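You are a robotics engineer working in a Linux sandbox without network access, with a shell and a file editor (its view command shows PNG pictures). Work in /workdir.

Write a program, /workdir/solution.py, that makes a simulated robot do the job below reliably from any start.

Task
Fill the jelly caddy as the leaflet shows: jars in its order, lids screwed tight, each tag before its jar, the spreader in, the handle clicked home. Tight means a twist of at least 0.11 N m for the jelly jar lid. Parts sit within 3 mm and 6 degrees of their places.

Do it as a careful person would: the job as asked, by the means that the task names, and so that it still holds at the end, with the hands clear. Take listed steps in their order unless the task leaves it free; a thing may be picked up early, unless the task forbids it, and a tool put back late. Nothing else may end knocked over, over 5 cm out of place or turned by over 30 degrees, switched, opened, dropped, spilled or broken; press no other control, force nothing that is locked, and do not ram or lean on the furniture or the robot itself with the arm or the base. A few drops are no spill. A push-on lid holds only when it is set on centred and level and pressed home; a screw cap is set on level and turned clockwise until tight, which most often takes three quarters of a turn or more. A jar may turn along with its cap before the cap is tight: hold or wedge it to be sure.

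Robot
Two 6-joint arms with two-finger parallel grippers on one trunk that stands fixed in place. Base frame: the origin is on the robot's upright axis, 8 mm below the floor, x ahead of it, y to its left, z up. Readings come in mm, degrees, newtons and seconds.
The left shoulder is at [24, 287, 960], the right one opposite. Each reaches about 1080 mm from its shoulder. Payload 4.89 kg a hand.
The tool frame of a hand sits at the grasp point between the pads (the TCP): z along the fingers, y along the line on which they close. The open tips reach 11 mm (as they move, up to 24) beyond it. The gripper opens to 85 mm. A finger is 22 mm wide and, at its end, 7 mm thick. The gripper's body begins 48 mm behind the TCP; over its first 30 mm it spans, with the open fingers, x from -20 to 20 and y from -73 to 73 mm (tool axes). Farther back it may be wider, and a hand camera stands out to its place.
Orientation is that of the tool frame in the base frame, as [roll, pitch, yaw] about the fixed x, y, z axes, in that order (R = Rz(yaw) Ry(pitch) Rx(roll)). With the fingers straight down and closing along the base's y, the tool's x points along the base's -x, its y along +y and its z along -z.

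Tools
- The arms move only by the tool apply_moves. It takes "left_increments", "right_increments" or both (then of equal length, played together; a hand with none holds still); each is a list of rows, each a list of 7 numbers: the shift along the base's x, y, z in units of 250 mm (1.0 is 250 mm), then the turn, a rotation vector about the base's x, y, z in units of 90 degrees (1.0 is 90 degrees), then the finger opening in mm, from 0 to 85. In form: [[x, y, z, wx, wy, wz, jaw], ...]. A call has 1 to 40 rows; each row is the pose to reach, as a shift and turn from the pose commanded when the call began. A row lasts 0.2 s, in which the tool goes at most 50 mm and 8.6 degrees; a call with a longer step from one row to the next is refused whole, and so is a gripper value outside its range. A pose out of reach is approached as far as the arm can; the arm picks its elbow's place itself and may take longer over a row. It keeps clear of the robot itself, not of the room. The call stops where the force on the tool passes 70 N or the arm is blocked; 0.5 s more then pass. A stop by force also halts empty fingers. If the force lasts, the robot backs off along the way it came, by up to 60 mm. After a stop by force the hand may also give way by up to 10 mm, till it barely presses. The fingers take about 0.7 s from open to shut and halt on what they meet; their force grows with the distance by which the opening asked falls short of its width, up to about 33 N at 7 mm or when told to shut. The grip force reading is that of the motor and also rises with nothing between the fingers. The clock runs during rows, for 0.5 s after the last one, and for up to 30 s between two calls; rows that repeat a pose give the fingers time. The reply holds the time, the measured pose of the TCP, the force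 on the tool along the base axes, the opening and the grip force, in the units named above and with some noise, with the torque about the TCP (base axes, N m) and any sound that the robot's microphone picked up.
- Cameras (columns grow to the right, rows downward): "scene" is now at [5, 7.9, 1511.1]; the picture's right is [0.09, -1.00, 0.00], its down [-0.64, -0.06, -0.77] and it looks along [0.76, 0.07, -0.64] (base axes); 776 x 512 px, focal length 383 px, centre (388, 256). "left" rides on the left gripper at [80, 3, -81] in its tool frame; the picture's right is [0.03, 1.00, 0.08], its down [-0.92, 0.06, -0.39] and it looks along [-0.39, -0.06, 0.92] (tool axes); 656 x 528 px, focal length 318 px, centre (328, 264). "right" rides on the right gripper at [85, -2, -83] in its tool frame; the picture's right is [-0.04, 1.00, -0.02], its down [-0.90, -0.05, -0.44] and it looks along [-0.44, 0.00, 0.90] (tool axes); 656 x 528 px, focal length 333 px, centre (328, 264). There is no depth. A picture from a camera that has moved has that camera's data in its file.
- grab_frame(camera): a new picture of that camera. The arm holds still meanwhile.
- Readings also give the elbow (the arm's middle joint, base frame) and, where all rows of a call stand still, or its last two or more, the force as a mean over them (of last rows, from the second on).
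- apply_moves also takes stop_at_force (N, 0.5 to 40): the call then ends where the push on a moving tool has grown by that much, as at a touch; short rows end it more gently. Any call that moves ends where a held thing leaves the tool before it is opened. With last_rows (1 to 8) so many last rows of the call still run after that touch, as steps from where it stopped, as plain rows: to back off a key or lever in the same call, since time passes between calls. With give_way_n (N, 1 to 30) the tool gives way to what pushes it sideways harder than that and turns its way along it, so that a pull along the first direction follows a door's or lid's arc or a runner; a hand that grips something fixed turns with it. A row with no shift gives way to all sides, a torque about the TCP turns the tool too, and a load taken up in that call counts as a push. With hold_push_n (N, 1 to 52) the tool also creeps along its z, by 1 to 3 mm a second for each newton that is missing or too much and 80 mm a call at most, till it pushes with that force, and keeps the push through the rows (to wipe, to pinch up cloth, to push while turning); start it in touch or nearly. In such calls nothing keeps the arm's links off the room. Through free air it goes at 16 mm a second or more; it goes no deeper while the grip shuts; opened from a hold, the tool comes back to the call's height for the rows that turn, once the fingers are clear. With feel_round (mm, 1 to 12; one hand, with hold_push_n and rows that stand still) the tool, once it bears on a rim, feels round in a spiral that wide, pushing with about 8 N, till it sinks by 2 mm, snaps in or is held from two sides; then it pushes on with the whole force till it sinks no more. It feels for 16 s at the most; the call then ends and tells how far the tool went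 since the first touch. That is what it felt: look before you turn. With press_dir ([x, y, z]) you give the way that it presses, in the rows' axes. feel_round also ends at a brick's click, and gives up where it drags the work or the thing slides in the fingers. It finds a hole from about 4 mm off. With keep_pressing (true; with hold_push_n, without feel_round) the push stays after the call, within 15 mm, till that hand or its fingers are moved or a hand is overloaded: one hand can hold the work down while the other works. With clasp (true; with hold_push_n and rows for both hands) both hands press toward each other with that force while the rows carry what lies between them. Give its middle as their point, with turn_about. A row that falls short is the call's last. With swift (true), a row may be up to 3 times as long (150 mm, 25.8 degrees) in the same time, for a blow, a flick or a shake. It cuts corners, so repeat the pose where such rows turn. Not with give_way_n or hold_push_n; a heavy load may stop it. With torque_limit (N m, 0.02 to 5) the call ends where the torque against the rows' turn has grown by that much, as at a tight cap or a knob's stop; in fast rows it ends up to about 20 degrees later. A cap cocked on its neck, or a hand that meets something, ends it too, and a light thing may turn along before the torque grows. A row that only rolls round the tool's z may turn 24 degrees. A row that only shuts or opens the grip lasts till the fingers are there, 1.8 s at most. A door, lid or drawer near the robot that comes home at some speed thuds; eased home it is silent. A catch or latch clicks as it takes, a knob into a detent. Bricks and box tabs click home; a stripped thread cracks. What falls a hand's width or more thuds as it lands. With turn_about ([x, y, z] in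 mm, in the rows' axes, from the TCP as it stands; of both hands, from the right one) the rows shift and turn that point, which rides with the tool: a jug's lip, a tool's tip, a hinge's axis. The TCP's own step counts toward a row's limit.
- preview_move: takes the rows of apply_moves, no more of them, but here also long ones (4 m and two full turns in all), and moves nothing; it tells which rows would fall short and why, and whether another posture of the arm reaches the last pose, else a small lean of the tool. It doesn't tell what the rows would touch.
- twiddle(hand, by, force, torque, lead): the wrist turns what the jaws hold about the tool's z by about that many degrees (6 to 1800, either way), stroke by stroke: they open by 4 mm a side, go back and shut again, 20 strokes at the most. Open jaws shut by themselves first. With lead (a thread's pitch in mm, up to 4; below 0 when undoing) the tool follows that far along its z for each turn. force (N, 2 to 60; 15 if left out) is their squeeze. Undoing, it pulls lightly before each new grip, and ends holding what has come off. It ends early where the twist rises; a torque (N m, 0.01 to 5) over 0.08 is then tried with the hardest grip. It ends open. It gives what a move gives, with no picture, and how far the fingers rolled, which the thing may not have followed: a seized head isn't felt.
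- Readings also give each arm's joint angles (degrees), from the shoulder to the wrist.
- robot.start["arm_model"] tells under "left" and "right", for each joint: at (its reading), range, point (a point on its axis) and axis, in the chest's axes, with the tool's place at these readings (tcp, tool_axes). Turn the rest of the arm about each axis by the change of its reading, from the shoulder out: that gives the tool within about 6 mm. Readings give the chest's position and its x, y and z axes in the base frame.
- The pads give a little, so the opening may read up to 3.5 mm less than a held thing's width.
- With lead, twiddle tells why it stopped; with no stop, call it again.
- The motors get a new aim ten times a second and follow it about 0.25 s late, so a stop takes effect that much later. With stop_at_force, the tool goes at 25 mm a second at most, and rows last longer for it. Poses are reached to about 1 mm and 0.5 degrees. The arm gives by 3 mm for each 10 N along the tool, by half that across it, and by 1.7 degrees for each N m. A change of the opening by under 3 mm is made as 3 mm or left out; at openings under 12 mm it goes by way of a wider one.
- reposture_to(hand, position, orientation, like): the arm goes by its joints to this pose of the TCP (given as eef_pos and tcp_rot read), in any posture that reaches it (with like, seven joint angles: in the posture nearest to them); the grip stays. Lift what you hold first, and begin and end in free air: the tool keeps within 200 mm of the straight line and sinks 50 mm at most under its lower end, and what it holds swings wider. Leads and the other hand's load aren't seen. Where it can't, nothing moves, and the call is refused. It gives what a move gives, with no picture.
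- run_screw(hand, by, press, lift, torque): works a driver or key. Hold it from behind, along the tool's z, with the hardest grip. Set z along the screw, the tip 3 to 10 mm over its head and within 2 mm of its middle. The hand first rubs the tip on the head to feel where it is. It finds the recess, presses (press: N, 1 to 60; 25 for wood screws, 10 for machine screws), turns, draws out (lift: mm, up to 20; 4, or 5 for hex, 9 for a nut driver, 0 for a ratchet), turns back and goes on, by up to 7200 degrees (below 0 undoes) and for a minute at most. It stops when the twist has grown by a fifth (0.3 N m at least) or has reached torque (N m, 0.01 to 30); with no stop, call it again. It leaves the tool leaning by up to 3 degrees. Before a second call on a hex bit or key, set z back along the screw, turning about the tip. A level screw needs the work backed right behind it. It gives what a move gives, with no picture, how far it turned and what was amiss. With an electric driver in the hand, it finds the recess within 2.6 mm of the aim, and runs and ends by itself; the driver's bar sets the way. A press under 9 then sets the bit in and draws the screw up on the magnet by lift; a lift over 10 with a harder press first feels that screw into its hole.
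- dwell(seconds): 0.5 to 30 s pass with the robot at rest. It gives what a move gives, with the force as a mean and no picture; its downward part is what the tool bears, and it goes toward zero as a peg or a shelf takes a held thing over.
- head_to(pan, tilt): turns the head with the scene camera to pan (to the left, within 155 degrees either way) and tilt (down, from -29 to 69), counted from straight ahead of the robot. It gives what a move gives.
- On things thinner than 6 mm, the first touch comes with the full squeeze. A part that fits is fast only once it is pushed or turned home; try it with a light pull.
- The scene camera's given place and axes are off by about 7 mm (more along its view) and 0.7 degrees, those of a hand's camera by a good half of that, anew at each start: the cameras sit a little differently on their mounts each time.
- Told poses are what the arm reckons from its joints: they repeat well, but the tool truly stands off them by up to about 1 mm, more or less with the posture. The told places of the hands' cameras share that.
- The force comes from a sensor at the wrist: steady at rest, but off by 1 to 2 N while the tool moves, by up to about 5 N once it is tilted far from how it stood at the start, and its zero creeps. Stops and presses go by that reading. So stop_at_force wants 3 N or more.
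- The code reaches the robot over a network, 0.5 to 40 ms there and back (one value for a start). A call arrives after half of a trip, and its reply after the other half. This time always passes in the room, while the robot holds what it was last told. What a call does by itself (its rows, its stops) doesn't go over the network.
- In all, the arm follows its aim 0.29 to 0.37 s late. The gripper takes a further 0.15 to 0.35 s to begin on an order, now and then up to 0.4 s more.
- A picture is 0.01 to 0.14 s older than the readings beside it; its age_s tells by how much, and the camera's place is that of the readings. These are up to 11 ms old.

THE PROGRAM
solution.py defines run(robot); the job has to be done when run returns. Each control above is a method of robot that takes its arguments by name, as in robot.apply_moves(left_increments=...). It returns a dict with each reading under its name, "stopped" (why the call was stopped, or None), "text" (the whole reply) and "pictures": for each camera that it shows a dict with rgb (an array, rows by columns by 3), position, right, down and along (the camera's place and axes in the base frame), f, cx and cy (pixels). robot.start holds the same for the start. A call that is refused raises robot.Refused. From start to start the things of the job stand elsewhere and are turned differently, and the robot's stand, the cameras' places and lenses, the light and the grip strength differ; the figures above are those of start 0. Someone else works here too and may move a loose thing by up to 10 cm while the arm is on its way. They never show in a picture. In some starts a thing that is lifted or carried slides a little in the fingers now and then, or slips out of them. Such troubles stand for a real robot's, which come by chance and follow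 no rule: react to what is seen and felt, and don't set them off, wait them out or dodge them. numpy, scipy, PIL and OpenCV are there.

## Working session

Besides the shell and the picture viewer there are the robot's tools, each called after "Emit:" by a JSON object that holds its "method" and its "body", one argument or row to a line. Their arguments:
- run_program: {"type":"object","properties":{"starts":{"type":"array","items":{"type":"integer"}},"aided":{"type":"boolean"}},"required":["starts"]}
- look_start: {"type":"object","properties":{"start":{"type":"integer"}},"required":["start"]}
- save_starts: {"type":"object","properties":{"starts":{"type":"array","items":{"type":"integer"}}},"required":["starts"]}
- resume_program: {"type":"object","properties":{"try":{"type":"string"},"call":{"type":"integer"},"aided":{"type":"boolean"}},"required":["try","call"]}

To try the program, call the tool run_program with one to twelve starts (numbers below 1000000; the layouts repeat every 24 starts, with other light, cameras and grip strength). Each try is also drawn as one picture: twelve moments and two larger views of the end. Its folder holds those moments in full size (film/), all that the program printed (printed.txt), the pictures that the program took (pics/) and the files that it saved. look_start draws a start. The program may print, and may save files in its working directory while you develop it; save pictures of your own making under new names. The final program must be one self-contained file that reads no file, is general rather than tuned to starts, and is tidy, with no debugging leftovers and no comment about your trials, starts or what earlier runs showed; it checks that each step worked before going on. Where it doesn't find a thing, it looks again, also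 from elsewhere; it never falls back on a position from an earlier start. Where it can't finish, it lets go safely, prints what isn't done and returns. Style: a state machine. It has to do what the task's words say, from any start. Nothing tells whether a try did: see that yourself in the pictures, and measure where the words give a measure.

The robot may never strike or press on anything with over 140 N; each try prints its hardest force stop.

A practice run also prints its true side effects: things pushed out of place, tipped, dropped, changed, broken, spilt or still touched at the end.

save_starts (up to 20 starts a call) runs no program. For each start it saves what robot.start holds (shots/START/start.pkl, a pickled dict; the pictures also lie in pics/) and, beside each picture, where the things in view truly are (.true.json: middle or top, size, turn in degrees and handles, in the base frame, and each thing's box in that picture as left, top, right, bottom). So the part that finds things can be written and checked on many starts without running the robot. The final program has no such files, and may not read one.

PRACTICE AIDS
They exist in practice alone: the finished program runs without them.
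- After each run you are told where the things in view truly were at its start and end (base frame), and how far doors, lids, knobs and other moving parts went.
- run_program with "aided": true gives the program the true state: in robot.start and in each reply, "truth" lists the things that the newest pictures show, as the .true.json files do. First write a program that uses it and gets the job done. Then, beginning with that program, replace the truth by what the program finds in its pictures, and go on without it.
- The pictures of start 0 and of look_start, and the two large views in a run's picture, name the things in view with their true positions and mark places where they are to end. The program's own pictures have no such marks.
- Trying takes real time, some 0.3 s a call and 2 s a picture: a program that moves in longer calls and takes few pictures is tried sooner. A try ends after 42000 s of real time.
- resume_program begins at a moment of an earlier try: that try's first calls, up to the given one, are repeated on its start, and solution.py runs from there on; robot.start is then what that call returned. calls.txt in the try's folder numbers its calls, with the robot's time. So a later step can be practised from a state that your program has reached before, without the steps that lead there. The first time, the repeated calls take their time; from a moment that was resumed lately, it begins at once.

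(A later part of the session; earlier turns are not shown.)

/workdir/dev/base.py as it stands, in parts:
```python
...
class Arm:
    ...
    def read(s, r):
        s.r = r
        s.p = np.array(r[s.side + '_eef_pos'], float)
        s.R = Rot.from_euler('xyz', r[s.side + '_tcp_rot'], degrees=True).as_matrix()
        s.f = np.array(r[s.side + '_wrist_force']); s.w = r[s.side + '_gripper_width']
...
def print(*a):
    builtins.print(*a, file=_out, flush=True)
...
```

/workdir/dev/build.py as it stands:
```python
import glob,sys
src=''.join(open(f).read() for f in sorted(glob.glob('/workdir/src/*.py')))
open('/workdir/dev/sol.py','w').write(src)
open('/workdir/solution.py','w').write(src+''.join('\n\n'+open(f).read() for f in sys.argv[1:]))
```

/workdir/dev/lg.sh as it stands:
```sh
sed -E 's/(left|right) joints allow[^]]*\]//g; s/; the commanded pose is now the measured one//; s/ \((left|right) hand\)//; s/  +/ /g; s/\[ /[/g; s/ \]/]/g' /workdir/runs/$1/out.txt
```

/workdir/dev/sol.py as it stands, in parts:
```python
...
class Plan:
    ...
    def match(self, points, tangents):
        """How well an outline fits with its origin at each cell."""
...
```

View /workdir/v/a.png

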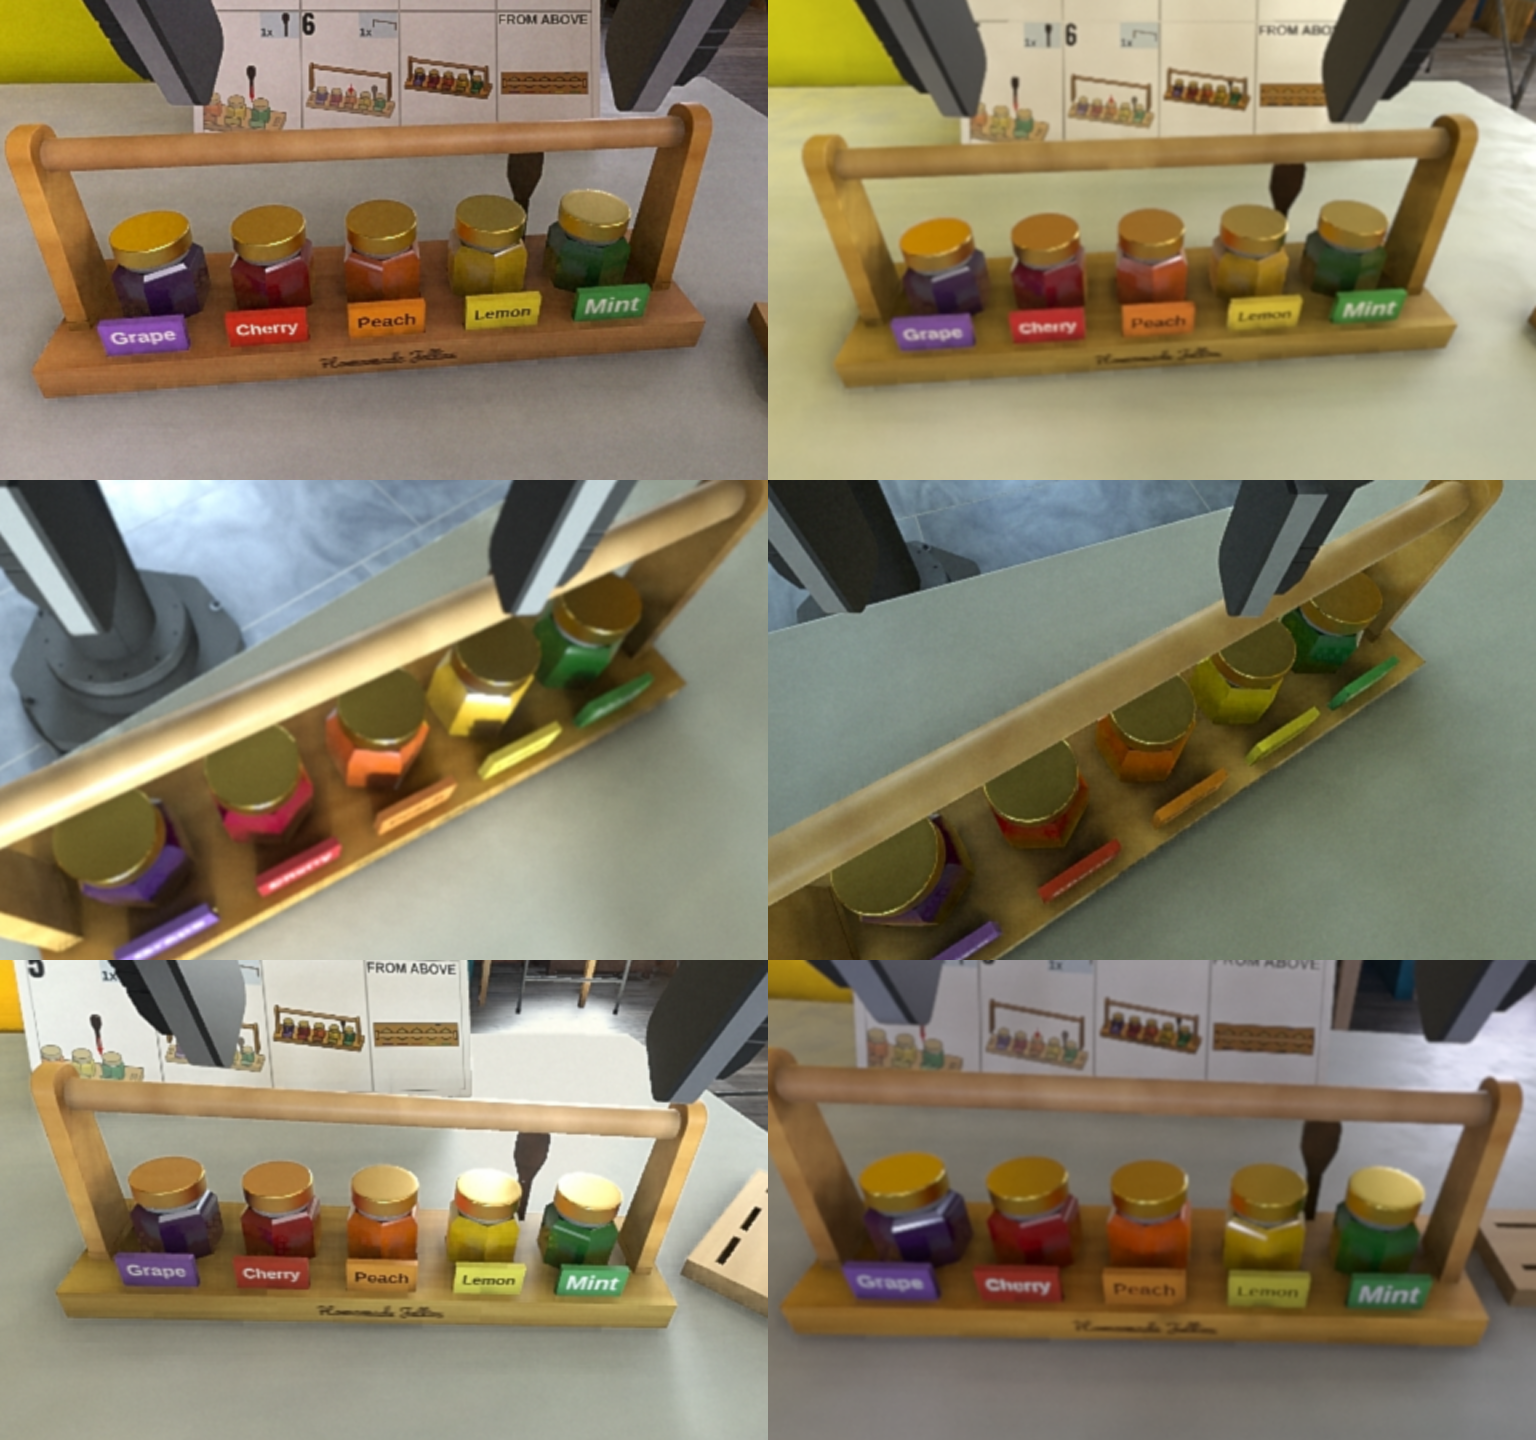

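```bash
cd /workdir && cat > dev/seg.sh <<'E'
# seg.sh RUN FROM_CALL N: log from a move on, with runs of fits collapsed to their best
bash /workdir/dev/lg.sh $1 | awk -v a="^== $2 " '$0~a{f=1} f{print}' | python3 -c "
import sys,re
n=0;best=None;cnt=0
for l in sys.stdin:
    m=re.match(r' fit (the .*) n=\d (\S+)',l)
    if m and 'caddy' not in m[1]:
        cnt+=1
        if best is None: first=m[2]
        if best is None or float(m[2])>best[0]: best=(float(m[2]),l.rstrip())
        continue
    if best: print(best[1][:120],f'(best of {cnt}, first {first})' if cnt>1 else ''); best=None;cnt=0
    print(re.sub(r' T \[.*?\]','',l.rstrip())[:110]); n+=1
    if n>$3 or l.startswith(' => in') or l.startswith(' SURVEY'): break
"
E
bash dev/lg.sh 028_start41 | grep -B1 -E "^==|=> in" | grep -E "^==|=> in" | grep -B1 "offers 4"; bash dev/lg.sh 028_start36 | grep -E "^==|=> in" | grep -B1 -E "offers 3"; bash dev/lg.sh 028_start39 | grep -E "^==|=> in" | grep -B1 -E "offers 3";  bash dev/lg.sh 028_start36 | grep -E "^==.*spreader"
```

```text
== 489 the lid [670. -259. 727.] right tilt 0 w41 cost 2.3 -> the cherry lid [804. -44. 787.] 3s
 => in the lid offers 4 turned 338
== 363 the cherry jar [998. 373. 766.] left tilt 10 w45 cost 3.9 -> the cherry jar [851. 106. 743.] 1s
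 => in the cherry jar offers 3 turned 0
== 166 the lemon tag [727. -263. 751.] left tilt 20 w44 cost 7.5 -> the lemon tag [821. 191. 735.] 1s
 => in the lemon tag offers 3 turned 0
== 688 the spreader [819. -344. 786.] right tilt 30 w6 cost 10.5 -> the spreader [913. -52. 743.] 0s
```

```bash
cd /workdir && bash dev/seg.sh 028_start41 489 90 | grep -vE " [lr] \[4[23].* -?(69|70)" | sed -n '12,75p'
```

```text
 497 r [669.7 -258.7 775.1] r2 w41.6 F [-0.4 -0.8 0.]
 498 r [804.4 -44.1 839.6] r-12 w41.6 F [-1. 0.1 -0.1]
 ALIGN @498 t=1306
 fit the caddy n=1 0.87 [0.36 0.84 0.4 -0. -0. 0.13]
 500 l [706.9 133.8 932.6] r44 w85.3 F [1.1 0. -1.6]
 fit the caddy n=1 0.82 [-0.55 0.56 -0.8 -0. -0. 0.04]
 fit the lid n=2 0.74 [-0.2 0.17 1.09 0.23 2.2 -0.02] 
 INSERT @502 t=1317
 503 r [804.5 -45.4 823.4] r-12 w41.6 F [-0.6 0. 0.6]
 504 r [804.8 -44.4 819.7] r-12 w41.6 F [-0.6 -0.6 0.6]
 505 r [804.9 -45.7 818.2] r-12 w41.6 F [-0.8 0.1 -0.2]
 506 r [804.8 -44.6 816.6] r-12 w41.6 F [-0.5 -0.3 0.3] stopped in row 8: the force on the tool changed by as 
 507 r [804.8 -44.7 826.5] r-12 w41.6 F [-0.3 -0.7 -0.4]
 ALIGN @507 t=1324
 fit the caddy n=1 0.87 [0.21 -0.06 0.39 -0. -0. -0.03]
 509 l [706.5 132.8 932.1] r44 w85.3 F [1.1 -0.2 -1.6]
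 fit the caddy n=1 0.82 [-0.57 0.66 -0.73 -0. -0. 0.06]
 fit the lid n=2 0.75 [-0.24 -0.13 -0.57 0.29 -0.08 0.] 
 INSERT @511 t=1334
 512 r [804.7 -44.8 823.] r-11 w41.6 F [-0.9 -0.5 0.3]
 513 r [804.7 -44.7 821.1] r-12 w41.6 F [-0.7 -0.3 -0.3]
 514 r [804.8 -44.9 818.6] r-12 w41.6 F [-1.2 -0.4 0.2]
 515 r [804.5 -44.9 816.6] r-12 w41.6 F [-0.4 -0.5 1.] stopped in row 8: the force on the tool changed by as m
 516 r [804.5 -44.9 826.6] r-12 w41.6 F [-0.4 -0.6 -0.3]
 ALIGN @516 t=1341
 fit the caddy n=1 0.87 [-0.21 0.01 0.28 -0. -0. -0.01]
 518 l [707.4 134.2 932.1] r44 w85.3 F [1.2 -0.2 -1.7]
 fit the caddy n=1 0.83 [-0.33 0.62 -0.62 -0. -0. 0.07]
 fit the lid n=2 0.75 [0.55 -0.03 -0.17 0.17 -0.12 0.01] 
 INSERT @520 t=1352
 521 r [805.7 -43.5 823.8] r-12 w41.6 F [-1. -0.4 -0.1]
 522 r [805.1 -44.4 821.1] r-11 w41.6 F [-0.6 -0.4 0.]
 523 r [805. -44.8 818.9] r-12 w41.6 F [-0.6 -0.2 0.4]
 524 r [804.9 -44.8 816.4] r-12 w41.6 F [0. -0.5 0.8] stopped in row 8: the force on the tool changed by as mu
 525 r [805.1 -43.9 827.] r-12 w41.6 F [-0.1 -0.5 -0.2]
 ALIGN @525 t=1359
 fit the caddy n=1 0.87 [0.26 0.02 0.54 -0. -0. 0.01]
 527 l [706.3 133.3 932.9] r45 w85.3 F [1.1 0. -1.5]
 fit the caddy n=1 0.83 [-0.91 0.54 -1.13 -0. -0. 0.08]
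 fit the lid n=2 0.76 [-0.53 -0.02 0.61 0.44 -0.17 0.01] 
 INSERT @529 t=1369
 530 r [804.5 -44. 823.6] r-11 w41.6 F [-0.9 -0.4 0.5]
 531 r [804.5 -43.7 820.3] r-11 w41.6 F [-0.9 -0.2 0.4]
 532 r [804.5 -43. 818.1] r-11 w41.6 F [-0.7 0.2 0.3]
 533 r [805.1 -43.1 816.3] r-11 w41.6 F [-0.3 -0.5 0.5] stopped in row 6: the force on the tool changed by as 
 534 r [805.2 -43.8 826.4] r-11 w41.6 F [-0.8 -0.3 0.4]
 ALIGN @534 t=1376
 fit the caddy n=1 0.87 [-0.04 -0.11 0.45 -0. -0. 0.02]
 536 l [707.1 134. 932.5] r45 w85.3 F [0.9 -0.4 -2.]
 fit the caddy n=1 0.83 [-0.65 0.63 -0.72 -0. -0. 0.03]
 fit the lid n=2 0.75 [-0. -0. -0.29 0.19 -0.03 0.01] 
 INSERT @538 t=1386
 539 r [803.8 -43.1 824.4] r-11 w41.6 F [-0.3 0.2 -0.1]
 540 r [803.7 -44.5 820.1] r-11 w41.6 F [-0.7 0.6 0.4]
 541 r [803.8 -44.1 818.9] r-11 w41.6 F [-1. 0. 0.7]
 542 r [803.3 -43.7 811.8] r-11 w41.6 F [-1.2 -0.2 1.] stopped in row 14: the force on the tool changed by as 
 SCREW @542 t=1393
 543 r [803.3 -43.7 811.8] r-11 w49.7 F [-1.1 -0.4 0.7]
 544 r [805.3 -45.3 811.6] r-167 w49.7 F [-0.4 0.6 0.8]
 545 r [805.3 -45.1 811.9] r-167 w41.6 F [-0.5 -1.1 0.8]
 546 r [805.3 -44.7 809.] r108 w41.6 F [-1.5 -0.5 4.1]
 SCREW @546 t=1415
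 547 r [805.2 -44.7 809.] r108 w49.7 F [0.1 0.1 0.3]
 548 r [805.3 -45.5 806.6] r-167 w49.7 F [-0.8 0.1 -0.3]
```

```bash
cd /workdir && bash dev/seg.sh 028_start36 363 90 | grep -E "fit|stopped|INSERT" ; echo; bash dev/seg.sh 028_start39 166 90 | grep -E "fit|stopped|INSERT"; echo;  bash dev/seg.sh 028_start36 688 90 | tail -14
```

```text
 fit the cherry jar n=1 0.77 [-0.24 -0.3 0. -0. -0. 0.89] 
 fit the caddy n=1 0.89 [-0.13 0.37 -0.05 -0. -0. -0.03]
 fit the caddy n=1 0.80 [-0.04 0.36 0.19 -0. -0. 0.12]
 fit the cherry jar n=2 0.73 [0.76 -1.46 -0.05 -1.32 -2.52 -0.2] 
 INSERT @376 t=949
 380 l [852.5 107.8 808.5] r102 w44.7 F [-1.2 -0.3 0.9] stopped in row 8: the force on the tool changed by as 
 fit the caddy n=1 0.91 [-0.09 0.18 0.08 -0. -0. 0.03]
 fit the caddy n=1 0.79 [0.05 0.36 0.13 -0. -0. 0.11]
 fit the cherry jar n=2 0.69 [0.15 0.08 0.09 -0.07 0.11 -0.01] 
 INSERT @385 t=971
 389 l [852.2 107.7 807.9] r102 w44.7 F [-1.4 -0.8 0.2] stopped in row 10: the force on the tool changed by as
 fit the caddy n=1 0.90 [0.08 0.27 0.3 -0. 0. -0.]
 fit the caddy n=1 0.78 [-0.07 0.21 -0.31 -0. -0. 0.12]
 fit the cherry jar n=2 0.71 [0.01 0.09 0.27 -0.02 0.05 -0.08] 
 INSERT @394 t=993
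 398 l [852.9 107.8 809.] r102 w44.7 F [-0.4 -0.3 -0.8] stopped in row 9: the force on the tool changed by as 
 fit the caddy n=1 0.89 [-0.03 -0.29 0.15 -0. 0. -0.02]
 fit the caddy n=1 0.81 [0.17 0.17 0.18 -0. -0. 0.15]
 fit the cherry jar n=2 0.70 [-0.05 -0.32 -0.27 -0.02 0.09 0.02] 
 INSERT @403 t=1015
 407 l [852.3 108.2 808.8] r102 w44.7 F [-0.7 -1. 0.3] stopped in row 9: the force on the tool changed by as m
 fit the cherry jar n=1 0.76 [-0.94 0.77 0.85 -0.27 -0.58 -0.26] 

 fit the lemon tag n=1 0.63 [-0.12 -0.88 0.02 0.05 0.03 1.34] 
 fit the caddy n=1 0.89 [0.05 0.66 0.55 0. 0. -0.04]
 fit the caddy n=1 0.88 [0.02 -0.11 -0.57 -0. 0. 0.16]
 fit the lemon tag n=2 0.76 [-0.68 -0.98 1.69 -4.01 0.57 -0.68] 
 INSERT @180 t=486
 184 l [817.2 190.9 790.6] r-11 w44.0 F [-0.4 0.2 -1.1] stopped in row 8: the force on the tool changed by as 
 fit the caddy n=1 0.90 [-0.17 0.2 0.52 0. 0. 0.02]
 fit the caddy n=1 0.87 [0.05 -0.19 -0.44 -0. 0. 0.19]
 fit the lemon tag n=2 0.78 [0.08 0.28 -0.17 0.13 0.09 -0.04] 
 INSERT @189 t=506
 193 l [817.7 190.3 784.5] r-12 w43.5 F [-0.6 0.3 -1.6] stopped in row 13: the force on the tool changed by as
 fit the caddy n=1 0.90 [0.11 0.43 0.73 0. 0. -0.47]
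 fit the caddy n=1 0.90 [0.08 -0.41 -0.73 -0. 0. 0.11]
 fit the lemon tag n=2 0.79 [-0.11 0.68 0.31 0.55 0.21 0.11] 
 INSERT @198 t=528
 202 l [819.2 191.3 793.3] r-11 w43.5 F [-1. 0.2 0.1] stopped in row 6: the force on the tool changed by as mu
 fit the caddy n=1 0.90 [0.06 0.01 0.59 0. 0. -0.02]
 fit the caddy n=1 0.90 [0.23 -0.3 -0.6 0. -0. 0.18]
 fit the lemon tag n=2 0.81 [0.11 -0.21 -0.41 0.19 0.21 -0.46] 
 INSERT @207 t=547
 211 l [816.9 190.3 779.1] r-11 w43.5 F [-0.3 0.7 -0.3] stopped in row 19: the force on the tool changed by as
 fit the lemon tag n=1 0.73 [0.8 0.5 -0.23 -0.01 -0.03 -0.07] 

 703 r [913.7 -60.3 858.4] r89 w6.0 F [-0.3 -0.4 -0.3]
 704 r [914.2 -59.4 854.4] r89 w6.0 F [-0.9 -0.3 0.1]
 705 r [914.3 -60.2 852.6] r89 w6.0 F [0.2 -0.3 0.3]
 706 r [913.9 -59.5 836.8] r89 w6.0 F [-0.3 0.5 0.5] stopped in row 21: the force on the tool changed by as mu
 LET_GO @706 t=1675
 707 r [913.8 -59.5 836.8] r89 w14.1 F [-0.2 0.5 -0.2]
 708 r [918.3 -91.7 893.3] r87 w14.1 F [-0.3 -0.5 -0.4]
 fit the spreader n=1 0.39 [-0.6 -1.63 0.01 0.06 -0.02 -0.16] 
!! TROUBLE let_go 709 Trouble('the spreader did not stay where it was put')
 RECOVER @709 t=1679
 710 r [918.3 -91.6 893.1] r87 w14.1 F [-0.2 -0.6 -0.2]
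 711 r [918.3 -91.7 893.2] r87 w14.1 F [-0.3 -0.7 0.1]
 712 r [918.7 -125.6 949.4] r84 w14.1 F [-0.1 -0.1 0.3]
 SURVEY @712 t=1684
```

```bash
cd /workdir && cat src/10_geometry.py src/20_parts.py
```

```text
"""Fill the jelly caddy as its leaflet shows: tags, jars, lids, spreader, handle.

Lengths are in mm, angles in degrees and poses are 4 x 4 matrices in the base frame.
"""
import math
from contextlib import suppress
from dataclasses import dataclass, field, replace
from enum import Enum, auto
from functools import lru_cache
from itertools import islice, product

import cv2
import numpy as np
from scipy.ndimage import gaussian_filter1d, maximum_filter1d
from scipy.optimize import least_squares
from scipy.spatial import ConvexHull, KDTree
from scipy.spatial.distance import cdist
from scipy.spatial.transform import Rotation

UP = np.array([0.0, 0.0, 1.0])


class Trouble(Exception):
    """A step did not work."""


# ---------------------------------------------------------------- geometry

def shift(x=0.0, y=0.0, z=0.0):
    pose = np.eye(4)
    pose[:3, 3] = x, y, z
    return pose


def turn(x=0.0, y=0.0, z=0.0):
    pose = np.eye(4)
    pose[:3, :3] = cv2.Rodrigues(np.radians([x, y, z]))[0]
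    return pose


def twist(step):
    return shift(*step[:3]) @ turn(*step[3:6])


def untwist(pose):
    return np.r_[pose[:3, 3], Rotation.from_matrix(pose[:3, :3]).as_rotvec(degrees=True)]


def inverse(pose):
    return np.linalg.inv(pose)


def carry(pose, points):
    return np.asarray(points, float) @ pose[:3, :3].T + pose[:3, 3]


def unit(vectors):
    return vectors / np.maximum(np.linalg.norm(vectors, axis=-1, keepdims=True), 1e-9)


def yaw_of(pose):
    return math.degrees(math.atan2(pose[1, 0], pose[0, 0]))


def lean_of(pose):
    return math.degrees(math.acos(min(max(pose[2, 2], -1), 1)))


def apart(a, b):
    """The distance and the angle between two poses."""
    step = untwist(inverse(a) @ b)
    return np.linalg.norm(step[:3]), np.linalg.norm(step[3:])


def rectangle(half_x, half_y, x=0.0, y=0.0):
    return np.array([[-1, -1], [1, -1], [1, 1], [-1, 1]]) * [half_x, half_y] + [x, y]


def polygon(radius, corners, x=0.0, y=0.0):
    angles = (np.arange(corners) + 0.5) * 2 * np.pi / corners
    return radius * np.c_[np.cos(angles), np.sin(angles)] + [x, y]


def at_height(outline, z):
    return np.c_[outline, np.full(len(outline), z)]


def spaced(a, b, gap):
    """Points along a line, about a gap apart and short of its ends."""
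    count = max(1, round(np.linalg.norm(b - a) / gap))
    return a + (b - a) * ((np.arange(count) + 0.5) / count)[:, None]


class Solid:
    """A convex body, given by its corners."""

    def __init__(self, corners):
        self.corners = np.asarray(corners, float)
        self.hull = ConvexHull(self.corners)
        self.planes = np.unique(self.hull.equations.round(5) + 0.0, axis=0)

    def heights(self, points):
        return points @ self.planes[:, :3].T + self.planes[:, 3]

    def distance(self, points):
        return self.heights(points).max(axis=1)

    def hides(self, points, eye, grow):
        """Which of the points the body, grown a little, hides from the eye."""
        near, far = self.heights(points) - grow, self.heights(eye) - grow
        cut = near / np.where(near == far, 1e-9, near - far)
        enters = np.where(near > far, cut, 0).max(axis=1)
        leaves = np.where(near < far, cut, 1).min(axis=1)
        return enters < leaves

    def edges(self):
        """Each edge's two ends and the normals of the faces that meet in it."""
        hull = self.hull
        for face, neighbours in enumerate(hull.neighbors):
            for k, other in enumerate(neighbours):
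                first, second = hull.equations[[face, other], :3]
                if other > face and first @ second < 0.99999:
                    yield *self.corners[np.delete(hull.simplices[face], k)], first, second

    def skin(self, gap):
        """Points all over the surface, about a gap apart."""
        points = []
        for a, b, c in self.corners[self.hull.simplices]:
            count = int(np.linalg.norm([a - b, b - c, c - a], axis=1).max() / gap) + 2
            u, v = np.mgrid[0:1:count * 1j, 0:1:count * 1j].reshape(2, -1, 1)
            points.append((a + u * (b - a) + v * (c - a))[(u + v)[:, 0] < 1.001])
        points = np.concatenate([self.corners, *points])
        return points[np.unique(np.round(points / gap), axis=0, return_index=True)[1]]


def prism(outline, low, high, axes="xyz"):
    """An outline drawn out from low to high; axes names its two axes and then the third."""
    corners = np.r_[at_height(outline, low), at_height(outline, high)]
    return Solid(corners[:, [axes.index(axis) for axis in "xyz"]])


def box(xs, ys, zs):
    return Solid(list(product(xs, ys, zs)))


# ---------------------------------------------------------------- the parts of the kit
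# Sizes are nominal; the kit's own scale is measured on the caddy. Each part's origin is
# the middle of its foot.

HUES = {"grape": 92, "cherry": 167, "peach": 195, "lemon": 217, "mint": 277}
PITCH, POCKET_WALL = 65.0, 20.0
CADDY_HALF, CADDY_TOP, CADDY_FLOOR = (186.4, 47.8), 21.0, 8.0
POCKET_Y, SLOT_Y, MORTISE_X, SPREADER_HOLE = 2.9, -38.2, 173.0, (97.5, 40.2)
HOLDER_HALF, HOLDER_TOP, HOLDER_FLOOR = (90.5, 40.5), 15.8, 6.0
HOLDER_SLOTS = [(x, y) for y in (-21.7, 21.7) for x in (-57.2, 0.0, 57.2)]
TAG_LENGTH, TAG_THICKNESS, TAG_TOP = 42.0, 4.9, 34.3
JAR_FLATS, JAR_CORNERS, JAR_SHOULDER, JAR_TOP = 44.0, 50.8, 43.5, 61.0
NECK_RADIUS, JELLY_RADIUS, JELLY_TOP = 18.5, 15.5, 56.0
LID_RADIUS, LID_TOP, LID_DROP, THREAD_PITCH = 20.6, 11.4, 4.2, 4.0
SPREADER_THICKNESS, SPREADER_TOP = 5.6, 87.2
POST_THICKNESS, BAR_RADIUS, BAR_HEIGHT, HANDLE_TOP = 11.0, 8.5, 114.0, 129.5
LEAFLET_HALF, LEAFLET_LENGTH, LEAFLET_FACE = 211.0, 304.0, shift(z=2.5) @ turn(x=60)
DRAWN_TAGS = np.linspace((-85.5, 205, 0), (-25.5, 197, 0), 5)
DRAWN_JARS = np.linspace((19, 204, 0), (79, 195.5, 0), 5)


def marking(outline, height, dark=False, facing=0, normal=UP):
    """Lines on a level face; with facing, only those that face toward (1) or from (-1) the eye."""
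    ring, lines = at_height(outline, height), []
    for a, b in zip(ring, np.roll(ring, -1, axis=0)):
        wall = facing * np.cross(unit(b - a), UP) if facing else normal
        lines.append((a, b, normal, wall, True, dark, False))
    return lines


class Shape:
    """Convex solids and markings, with the edge points that a camera can see of them.

    Plain solids take up room but show no edge of their own; hollows are open at the top.
    """

    def __init__(self, solids, markings=(), plain=(), hollows=(), gap=2.5):
        self.solids, self.hollows = [*solids, *plain], hollows
        lines = [(*edge, edge[2] @ edge[3] < 0.7, False, True)
                 for solid in solids for edge in solid.edges()]
        lines += [line for group in markings for line in group]
        rows = np.array([[*point, *unit(b - a), *first, *second, *flags]
                         for a, b, first, second, *flags in lines for point in spaced(a, b, gap)])
        self.points, self.tangents, self.first, self.second = np.split(rows[:, :12], 4, axis=1)
        self.sharp, self.dark, self.bodily = rows[:, 12:].T > 0
        self.corners = np.concatenate([solid.corners for solid in self.solids])
        self.middle = (self.corners.min(axis=0) + self.corners.max(axis=0)) / 2
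        self.radius = np.linalg.norm(self.corners - self.middle, axis=1).max()
        spread = self.points.var(axis=0)
        self.gyration = np.sqrt(spread.sum() - spread)
        skin = np.concatenate([solid.skin(6) for solid in (*self.solids, *hollows)])
        self.skin = skin[self.distance(skin) < 0.1]

    def distance(self, points):
        outside = np.min([solid.distance(points) for solid in self.solids], axis=0)
        return np.max([outside, *(-hollow.distance(points) for hollow in self.hollows)], axis=0)

    def hides(self, points, eye, grow):
        hidden = np.any([solid.hides(points, eye, grow) for solid in self.solids], axis=0)
        for hollow in self.hollows:
            rise = (self.corners[:, 2].max() - points[:, 2:]) / (eye[2] - points[:, 2:])
            mouth = points + rise * (eye - points)
            hidden &= np.maximum(hollow.distance(points), hollow.distance(mouth)) > -1
        return hidden

    def shown(self, eye):
        """Which edge points show from an eye that is given in the shape's own frame."""
        sight = unit(eye - self.points)
        first, second = (sight * self.first).sum(axis=1), (sight * self.second).sum(axis=1)
        shown = (self.bodily & (first * second < 0)) | (self.sharp & (first > 0) & (second > 0))
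        for solid in self.solids:
            chosen = shown & self.bodily
            shown[chosen] = ~solid.hides(self.points[chosen], eye, -0.05)
        return shown


def caddy_shape():
    pockets = [polygon(26.0, 6, PITCH * k, POCKET_Y) for k in range(-2, 3)]
    holes = pockets + [rectangle(21.3, 2.7, PITCH * k, SLOT_Y) for k in range(-2, 3)]
    holes += [rectangle(6.0, 19.2, side * MORTISE_X) for side in (-1, 1)]
    holes += [rectangle(5.0, 3.1, *SPREADER_HOLE)]
    return Shape([prism(rectangle(*CADDY_HALF), 0, CADDY_TOP)],
                 [marking(hole, CADDY_TOP, dark=True) for hole in holes],
                 hollows=[prism(pocket, CADDY_FLOOR, 2 * CADDY_TOP) for pocket in pockets], gap=4)


def holder_shape():
    return Shape([prism(rectangle(*HOLDER_HALF), 0, HOLDER_TOP)], gap=4)


def tag_shape():
    return Shape([prism(rectangle(TAG_LENGTH / 2, TAG_THICKNESS / 2), 0, TAG_TOP)], gap=1.6)


def jar_shape():
    mouth, wall = polygon(JELLY_RADIUS, 72), polygon(JAR_CORNERS / 2, 6)
    body = Solid(np.r_[at_height(wall, 3), at_height(wall, 41), at_height(0.75 * wall, 47)])
    return Shape([body],
                 [marking(mouth, JAR_TOP, facing=1), marking(mouth, JELLY_TOP, facing=-1)],
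                 [prism(0.9 * wall, 0, 3), prism(polygon(NECK_RADIUS, 16), JAR_SHOULDER, JAR_TOP)])


def lid_shape():
    inside = polygon(LID_RADIUS - 1.3, 60)
    return Shape([prism(polygon(LID_RADIUS, 60), 0, LID_TOP)],
                 [marking(inside, 0, facing=1, normal=-UP),
                  marking(inside, LID_TOP - 1.5, facing=-1, normal=-UP)])


def mirrored(half):
    return np.r_[half, np.array(half)[::-1] * [-1, 1]]


def spreader_shape():
    half = SPREADER_THICKNESS / 2
    blade = mirrored([(4.7, 49), (10.4, 62), (11.2, 80), (8, 85.3), (3, SPREADER_TOP)])
    return Shape([prism(rectangle(4.7, half), 0, 49), prism(blade, -half, half, "xzy")], gap=1.8)


def handle_shape():
    post = mirrored([(18.3, 0), (19.1, 13), (13.4, 117), (11.6, 123), (6.7, 128), (1, HANDLE_TOP)])
    inner = MORTISE_X - POST_THICKNESS / 2
    solids = [prism(post, side * inner, side * (inner + POST_THICKNESS), "yzx") for side in (-1, 1)]
    bar = prism(polygon(BAR_RADIUS, 24, 0, BAR_HEIGHT), -inner, inner, "yzx")
    return Shape([*solids, bar], gap=4)


def leaflet_shape():
    sheet = at_height(rectangle(LEAFLET_HALF, LEAFLET_LENGTH / 2, 0, LEAFLET_LENGTH / 2), 0)
    board = Solid(carry(LEAFLET_FACE, np.r_[sheet, sheet - UP]))
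    rules = [[(x, 8, 0), (x, 273, 0)] for x in np.linspace(-201, 201, 5)]
    rules += [[(-201, y, 0), (201, y, 0)] for y in np.linspace(8, 273, 3)]
    normal = LEAFLET_FACE[:3, 2]
    return Shape([board], [[(*carry(LEAFLET_FACE, rule), normal, normal, True, False, False)
                            for rule in rules]], gap=10)


@dataclass(frozen=True)
class Kind:
    shape: Shape
    count: int = 1
    symmetry: int = 360  # the least turn after which it is the same
    level: float = 0.0  # the height of the outline by which it is searched
    seats: tuple = ()  # where its foot comes to rest in the caddy, before any fastening
    depth: float = CADDY_TOP - CADDY_FLOOR  # how far it sinks into its seat
    rests: tuple = ((0, 0),)  # the turns about x and y in which it can be left on the table


def row_of_seats(y, z):
    return tuple((PITCH * k, y, z) for k in range(-2, 3))


KINDS = {
    "leaflet": Kind(leaflet_shape()),
    "caddy": Kind(caddy_shape(), 1, 360, CADDY_TOP),
    "holder": Kind(holder_shape(), 1, 180, HOLDER_TOP),
    "spreader": Kind(spreader_shape(), 1, 180, SPREADER_TOP - 2, ((*SPREADER_HOLE, CADDY_FLOOR),),
                     rests=((90, 0),)),
    "tag": Kind(tag_shape(), 5, 180, TAG_TOP, row_of_seats(SLOT_Y, CADDY_FLOOR),
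                rests=((0, 0), (90, 0), (0, 90))),
    "handle": Kind(handle_shape(), 1, 180, BAR_HEIGHT, ((0, 0, CADDY_FLOOR),),
                   rests=((0, 0), (93, 0))),
    "jar": Kind(jar_shape(), 5, 60, JELLY_TOP + 2, row_of_seats(POCKET_Y, CADDY_FLOOR),
                rests=((0, 0), (0, 90))),
    "lid": Kind(lid_shape(), 5, 20, LID_TOP - 1,
                row_of_seats(POCKET_Y, CADDY_FLOOR + JAR_TOP - LID_DROP), LID_DROP,
                rests=((0, 0), (0, 90))),
}


@dataclass(eq=False)
class Thing:
    kind: str
    pose: np.ndarray
    scale: float = 1.0
    flavour: str = ""
    guests: list = field(default_factory=list)  # what stands in it and moves with it

    def __str__(self):
        return f"the {self.flavour} {self.kind}".replace("  ", " ")

    @property
    def shape(self):
        return KINDS[self.kind].shape

    @property
    def middle(self):
        return self.outward(self.shape.middle)

    @property
    def skin(self):
        return self.outward(self.shape.skin)

    def outward(self, points):
        return carry(self.pose, np.asarray(points) * self.scale)

    def inward(self, points):
        return (points - self.pose[:3, 3]) @ self.pose[:3, :3] / self.scale

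    def distance(self, points):
        return self.shape.distance(self.inward(points))

    def hides(self, points, eye, grow=0.0):
        return self.shape.hides(self.inward(points), self.inward(eye), grow)

    def frame(self, x=0.0, y=0.0, z=0.0):
        """The pose of a spot on the thing, given in nominal sizes."""
        return self.pose @ shift(*(np.array([x, y, z]) * self.scale))

    def at(self, pose):
        return Thing(self.kind, pose, self.scale, self.flavour)

    def resting(self, attitude, height):
        """The pose in which the thing lies at a height over the origin, turned as given."""
        turned = self.at(attitude)
        foot = turned.outward(self.shape.corners)[:, 2].min()
        return shift(*-turned.middle[:2], height - foot) @ attitude

    def alike(self, pose):
        """All poses in which the thing is the same as in one."""
        return [pose @ turn(z=yaw) for yaw in range(0, 360, KINDS[self.kind].symmetry)]

    def move_to(self, pose):
        for guest in self.guests:
            guest.pose = pose @ inverse(self.pose) @ guest.pose
        self.pose = pose


# ---------------------------------------------------------------- the hand's own shape

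def tip_length(opening):
    """How far the finger tips reach beyond the TCP."""
    return 10.8 + 0.945 * (np.sqrt(57.15 ** 2 - (opening / 2 - 4.9) ** 2) - 43.0)


@lru_cache(maxsize=None)
def finger_solids(opening):
    half, tip = opening / 2, tip_length(opening)
    elbow = -64 - 0.3 * opening
    solids = [prism(mirrored([(24, -48), (43, -82), (38, -100)]), -19, 19, "yzx")]
    for side in (-1, 1):
        link = np.array([(half + 2, tip - 41), (half + 31, tip - 44), (half + 34, tip - 50),
                         (70, elbow), (66, elbow - 8), (8, -84)]) * [side, 1]
        solids += [box((-11, 11), (side * half, side * (half + 7)), (tip - 8, tip)),
                   box((-11, 11), (side * half, side * (half + 13.5)), (tip - 43, tip - 6)),
                   prism(link, -18, 18, "yzx")]
    return solids


WRIST_SOLIDS = [prism(polygon(43, 8), -300, -96), box((30, 103), (-19, 19), (-128, -80)),
                box((-56, -30), (-19, 19), (-124, -84))]
HAND_SPINE = np.array([(0, 0, -40), (0, 0, -140), (50, 0, -100)])


def lowest(pose, solids):
    return min((solid.corners @ pose[2, :3]).min() for solid in solids) + pose[2, 3]
```

```bash
cd /workdir && cat src/35_calibration.py src/40_search.py; python3 dev/build.py; python3 -m pyflakes solution.py 2>&1 | head; python3 - <<'E'
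import ast,re,collections
s=open('solution.py').read(); t=ast.parse(s)
names=[n.name for n in ast.walk(t) if isinstance(n,(ast.FunctionDef,ast.ClassDef))]+[x.id for n in t.body if isinstance(n,ast.Assign) for tg in n.targets for x in ast.walk(tg) if isinstance(x,ast.Name)]
print('unused:',[n for n in names if len(re.findall(r'\b'+n+r'\b',s,re.I))<2])
E
```

```text
class Calibration:
    """Finds how the hand cameras sit, and the caddy's pose and scale, from views of the caddy."""

    # For each camera: the mount's shift and turn, its arm's offset, the bleed of edges (pixels).
    SPREAD = np.array([6, 6, 6, 0.6, 0.6, 0.6, 0.4, 0.4, 0.4, 0.3])

    def __init__(self, caddy, mounts):
        self.caddy, self.mounts = caddy, mounts
        self.values = np.r_[caddy.pose[:3, 3], yaw_of(caddy.pose), 100 * caddy.scale,
                            np.zeros(len(mounts) * len(self.SPREAD))]

    def apply(self, values):
        self.caddy.pose, self.caddy.scale = shift(*values[:3]) @ turn(z=values[3]), values[4] / 100
        cameras = values[5:].reshape(len(self.mounts), -1)
        for mount, camera in zip(self.mounts, cameras):
            mount[:] = twist(camera)
        return cameras

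    def errors(self, values, matches):
        cameras = self.apply(values)
        errors = []
        for trace, offsets, clear in matches:
            camera = next(c for c, mount in zip(cameras, self.mounts) if mount is trace.view.mount)
            moved = trace.view.project(self.caddy.outward(trace.local) + camera[6:9]) - trace.pixels
            errors.append(clear * ((moved * trace.across).sum(axis=1) + camera[9] - offsets))
        errors = np.concatenate(errors)
        return np.r_[errors / (1 + (errors / 0.4) ** 2) ** 0.25, (cameras / self.SPREAD).ravel(),
                     (self.caddy.scale - 1) / 0.03]

    def solve(self, traces):
        matches = [(trace, *trace.peaks(1.5)) for trace in traces]
        self.values = least_squares(self.errors, self.values, args=(matches,), x_scale="jac",
                                    ftol=1e-5).x
        self.apply(self.values)

    def run(self, views):
        """Tells how well each of the views agrees with the outcome."""
        traces = []
        for view in views:
            guess = self.caddy.at(self.caddy.pose)
            if fit(guess, [view], (22, 22, 16, 0.7, 0.7, 2)) > 0.35:
                traces.append(Trace(guess, view, 4))
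                self.solve(traces)
        for _ in range(3):
            self.solve([Trace(self.caddy, trace.view, 4) for trace in traces])
        in_place = (0.05, 0.05, 0, 0, 0, 0)
        return [fit(self.caddy.at(self.caddy.pose), [view], in_place) for view in views]


# ---------------------------------------------------------------- finding things

PLAIN = {"tag": 0.04, "lid": 0.075}  # a face is plain if its colour varies by less


class Plan:
    """The edges that several views agree on in a level plane, over an area (low, high)."""

    def __init__(self, views, area, z, cell, known):
        self.low, self.cell = np.array(area[0], float), cell
        size = np.ceil((area[1] - self.low) / cell / 4).astype(int) * 4
        cells = np.moveaxis(np.indices(size), 0, 2) * cell + self.low
        points = np.dstack([cells, np.full(size, z)])
        total, count = np.zeros(size, complex), np.zeros(size)
        for view in views:
            seen = view.sees(points[2::4, 2::4].reshape(-1, 3), known, grow=3)
            seen = np.kron(seen.reshape(size // 4), np.ones((4, 4)))
            colour = cv2.GaussianBlur(view.colours(points), (0, 0), 0.7)
            along_x, along_y = np.gradient(chroma(colour), axis=(0, 1))
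            doubled = ((along_x + 1j * along_y) ** 2).sum(axis=2)
            total += seen * doubled / (np.abs(doubled) + 0.04 ** 2)
            count += seen
        self.field = (total / (count + 1.5)).astype(np.complex64)

    def match(self, points, tangents):
        """How well an outline fits with its origin at each cell."""
        cells = np.rint(points[:, :2] / self.cell).astype(int)
        half = np.abs(cells).max(axis=0)
        kernel = np.zeros(2 * half + 1, np.complex64)
        np.add.at(kernel, tuple((cells + half).T), -(tangents[:, 0] + 1j * tangents[:, 1]) ** 2)
        return sum(cv2.filter2D(part(self.field), -1, part(kernel), borderType=cv2.BORDER_CONSTANT)
                   for part in (np.real, np.imag)) / len(points)


def candidates(thing, views, area, level, count, known):
    """The likeliest poses of a thing, by its edges at a level.

    The thing is given over the origin, resting as it is looked for.
    """
    shape = thing.shape
    points, tangents = thing.outward(shape.points), shape.tangents @ thing.pose[:3, :3].T
    chosen = (shape.shown(thing.inward(1e4 * UP)) & (np.abs(points[:, 2] - level) < 4)
              & (np.abs(tangents[:, 2]) < 0.3))
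    points, tangents = points[chosen], tangents[chosen]
    plan = Plan(views, area, level, 3.0 if shape.radius > 60 else 2.0, known)
    round_outline = np.ptp(np.linalg.norm(points[:, :2], axis=1)) < 1
    best, yaws = np.full(plan.field.shape, -1.0), np.zeros(plan.field.shape)
    for yaw in np.arange(0, 180, 180 if round_outline else 100 * plan.cell / shape.radius):
        score = plan.match(carry(turn(z=yaw), points), carry(turn(z=yaw), tangents))
        yaws[score > best] = yaw
        best = np.maximum(best, score)
    peaks = np.argwhere(best == cv2.dilate(best, np.ones((13, 13))))
    peaks = peaks[np.argsort(-best[tuple(peaks.T)])[:count]]
    return [shift(*(plan.low + plan.cell * peak)) @ turn(z=yaws[tuple(peak)]) @ thing.pose
            for peak in peaks if best[tuple(peak)] > min(0.5 * best.max(), 0.14)]


def stray_edges(view, known):
    """A picture's edges as doubled directions, without those of the known things."""
    down, right = np.gradient(np.log(view.rgb + 25) @ OPPONENT.T, axis=(0, 1))
    doubled = ((right + 1j * down) ** 2).sum(axis=2)
    free = np.ones(doubled.shape, np.uint8)
    for thing in known:
        trace = Trace(thing, view, 1, known)
        dashes = trace.pixels[:, None] + trace.across[:, None, ::-1] * [[3, -3], [-3, 3]]
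        cv2.polylines(free, list(np.rint(dashes).astype(np.int32)), False, 0, 3)
        if thing.kind == "leaflet":
            pixels = view.project(thing.skin)
            pixels = pixels[view.inside(pixels, -20)].astype(np.int32)
            if len(pixels) > 2:
                cv2.fillConvexPoly(free, cv2.convexHull(pixels), 0)
    doubled *= free / (np.abs(doubled) + 0.04 ** 2)
    return np.dstack([doubled.real, doubled.imag]).astype(np.float32)


def busy_spots(points, edges, known, count):
    """Those of some points round which stray edges show from all sides."""
    levels = []
    for view, image in edges.items():
        amount = cv2.GaussianBlur(np.linalg.norm(image, axis=2), (0, 0), 9)
        amount = sample(amount, view.project(points))
        levels.append(np.where(view.sees(points, known, 5), amount, -1))
    seen = np.array(levels) >= 0
    merit = (np.log(np.abs(levels) + 0.01) * seen).sum(axis=0) - 5
    merit /= seen.sum(axis=0) + 1
    for _ in range(count):
        spot = points[merit.argmax()]
        merit[np.linalg.norm(points - spot, axis=1) < 35] = -np.inf
        yield spot


def tumbled_poses(thing, spot, edges, floor):
    """The poses about a spot, in any attitude, that lay a thing best on the stray edges.

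    floor tells the height of what lies under some points.
    """
    cells = np.moveaxis(np.indices((241, 241))[::-1], 0, 2) - 120
    heights = floor((cells + spot[:2]).reshape(-1, 2)).reshape(241, 241).astype(np.float32)
    heights = cv2.erode(heights, np.ones((3, 3)))
    shape, dice = thing.shape, np.random.default_rng(0)
    chosen = dice.choice(np.flatnonzero(shape.sharp), 70, replace=False)
    local = (shape.points[chosen] - shape.middle) * thing.scale
    turns = Rotation.from_quat(dice.normal(size=(12000, 4)))
    places = spot + dice.normal(0, shape.radius / 3.5, (len(turns), 3))
    for blur, keep in ((4, 400), (4, 300), (3, 200), (3, 100), (2, 60), (1.5, 30), (1, 30)):
        axes = turns.as_matrix().transpose(0, 2, 1)
        offsets = local @ axes
        under = sample(heights, (offsets + places[:, None] - spot + 120)[..., :2])
        places[:, 2] = np.maximum(places[:, 2], (under - offsets[..., 2]).max(axis=1) - 1)
        points, scores = offsets + places[:, None], 0
        for view, image in edges.items():
            sight = axes @ unit(view.eye - spot)
            shown = np.maximum(sight @ shape.first[chosen].T, sight @ shape.second[chosen].T) > 0
            flat = view.project(spot + np.eye(3)) - view.project(spot)
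            along = ((axes @ flat @ [1, 1j]) @ shape.tangents[chosen].T) ** 2
            found = sample(cv2.GaussianBlur(image, (0, 0), blur), view.project(points)) @ [1, -1j]
            match = -(found * along).real / (np.abs(along) + 0.05)
            scores += (shown * np.tanh(match * blur)).sum(axis=1) / (shown.sum(axis=1) + 5)
        elite = np.argsort(-scores)[:keep]
        poses = [twist(np.r_[places[k], turns[k].as_rotvec(degrees=True)]) for k in elite[::8]]
        elite = np.repeat(elite, 4000 // keep)
        noise = dice.normal(0, 0.7 * blur, (len(elite), 6)) * dice.uniform(0, 1.4, (len(elite), 1))
        places = places[elite] + noise[:, :3]
        turns = turns[elite] * Rotation.from_rotvec(noise[:, 3:] / shape.gyration)
    return [pose @ shift(*(-shape.middle * thing.scale)) for pose in poses]


def unevenness(thing, points, normal, views, others):
    """How much the colour varies over some points of one of a thing's faces."""
    points, normal, spreads = thing.outward(points), thing.pose[:3, :3] @ normal, []
    for view in views:
        seen = view.sees(points, [other for other in others if other is not thing])
        if unit(view.eye - thing.middle) @ normal > 0.25 and seen.mean() > 0.6:
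            colours = np.log(view.colours(points[seen]) + 25) @ OPPONENT.T
            ramps = np.c_[view.project(points[seen]), np.ones(len(colours))]
            colours -= ramps @ np.linalg.lstsq(ramps, colours, rcond=None)[0]
            spreads.append(np.linalg.norm(colours.std(axis=0)))
    return spreads


def upside_down(thing, views, others):
    """Whether a tag's lettering or a lid's plain top is at the end that is taken for its foot."""
    def mean_over(*faces):
        spreads = sum((unevenness(thing, *face, views, others) for face in faces), [])
        return np.median(spreads[:8]) if spreads else PLAIN[thing.kind]

    if thing.kind == "tag":
        bands = [np.mgrid[-14:15:2, 0:1, z:z + 8].reshape(3, -1).T for z in (4, TAG_TOP - 11)]
        sides = np.array([(0, 1, 0), (0, -1, 0)])
        foot, top = (mean_over(*((band + side * TAG_THICKNESS / 2, side) for side in sides))
                     for band in bands)
        return foot - top > 0.015 * thing.pose[2, 2]
    if thing.kind == "lid":
        disc = np.concatenate([polygon(radius, 30) for radius in (9, 13, 16)])
        return mean_over((at_height(disc, LID_TOP), UP)) > mean_over((at_height(disc, 0), -UP))
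    return False


def tint_of(thing, views, others):
    """The colour of a thing's sides."""
    body = thing.shape.solids[0]
    skin = body.skin(4)
    normals = body.planes[body.heights(skin).argmax(axis=1), :3]
    points = thing.outward(0.8 * skin + 0.2 * body.corners.mean(axis=0))
    others = [other for other in others if other is not thing]
    tints = [np.zeros((1, 2))]
    for view in views:
        facing = (unit(thing.inward(view.eye) - skin) * normals)[:, :2].sum(axis=1) > 0.3
        tints.append(view.tints(points)[facing & view.sees(points, others)])
    return np.median(np.concatenate(tints), axis=0)


def hue_of(tint):
    """An angle that rises from blue over violet, red and yellow to green."""
    return (np.degrees(np.arctan2(tint[..., 1], tint[..., 0])) + 135) % 360


def flavours_of(tints, flavours=tuple(HUES), tolerance=70):
    """Share flavours out among as many colours; None if the colours don't suit them."""
    if len(tints) != len(flavours):
        return None
    hues = hue_of(np.reshape(tints, (-1, 2)))
    off = np.sort(hues) - [HUES[flavour] for flavour in flavours]
    if (np.abs(off) > tolerance).any() or (np.diff(np.sort(hues)) < 6).any():
        return None
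    return [flavours[rank] for rank in hues.argsort().argsort()]


def read_row(leaflet, view, row):
    """The flavours of a row of five parts that is drawn on the leaflet."""
    shifts = at_height(np.mgrid[-8:9, -8:9].reshape(2, -1).T, 0)
    points = leaflet.outward(carry(LEAFLET_FACE, shifts[:, None] + row))
    if not view.sees(points.reshape(-1, 3)).all():
        return None
    paper = np.median(view.tints(leaflet.outward(carry(LEAFLET_FACE, row - [0, 45, 0]))), axis=0)
    patch = at_height(rectangle(2, 1.2), 0) @ (leaflet.pose @ LEAFLET_FACE)[:3, :3].T
    tints = np.mean([view.tints(points + step) for step in patch], axis=0) - paper
    return flavours_of(max(tints, key=lambda five: np.linalg.det(np.cov(five.T))))
python3.13: No module named pyflakes
unused: []
```

```bash
cd /workdir && python3 dev/build.py && cp solution.py dev/final_b.py && tail -4 solution.py && grep -nE "open\(|pickle|truth|log\(f" solution.py; wc -l solution.py
```

```text
def run(robot):
    Job(robot).run(State.FIND_CADDY)
2252 solution.py
```

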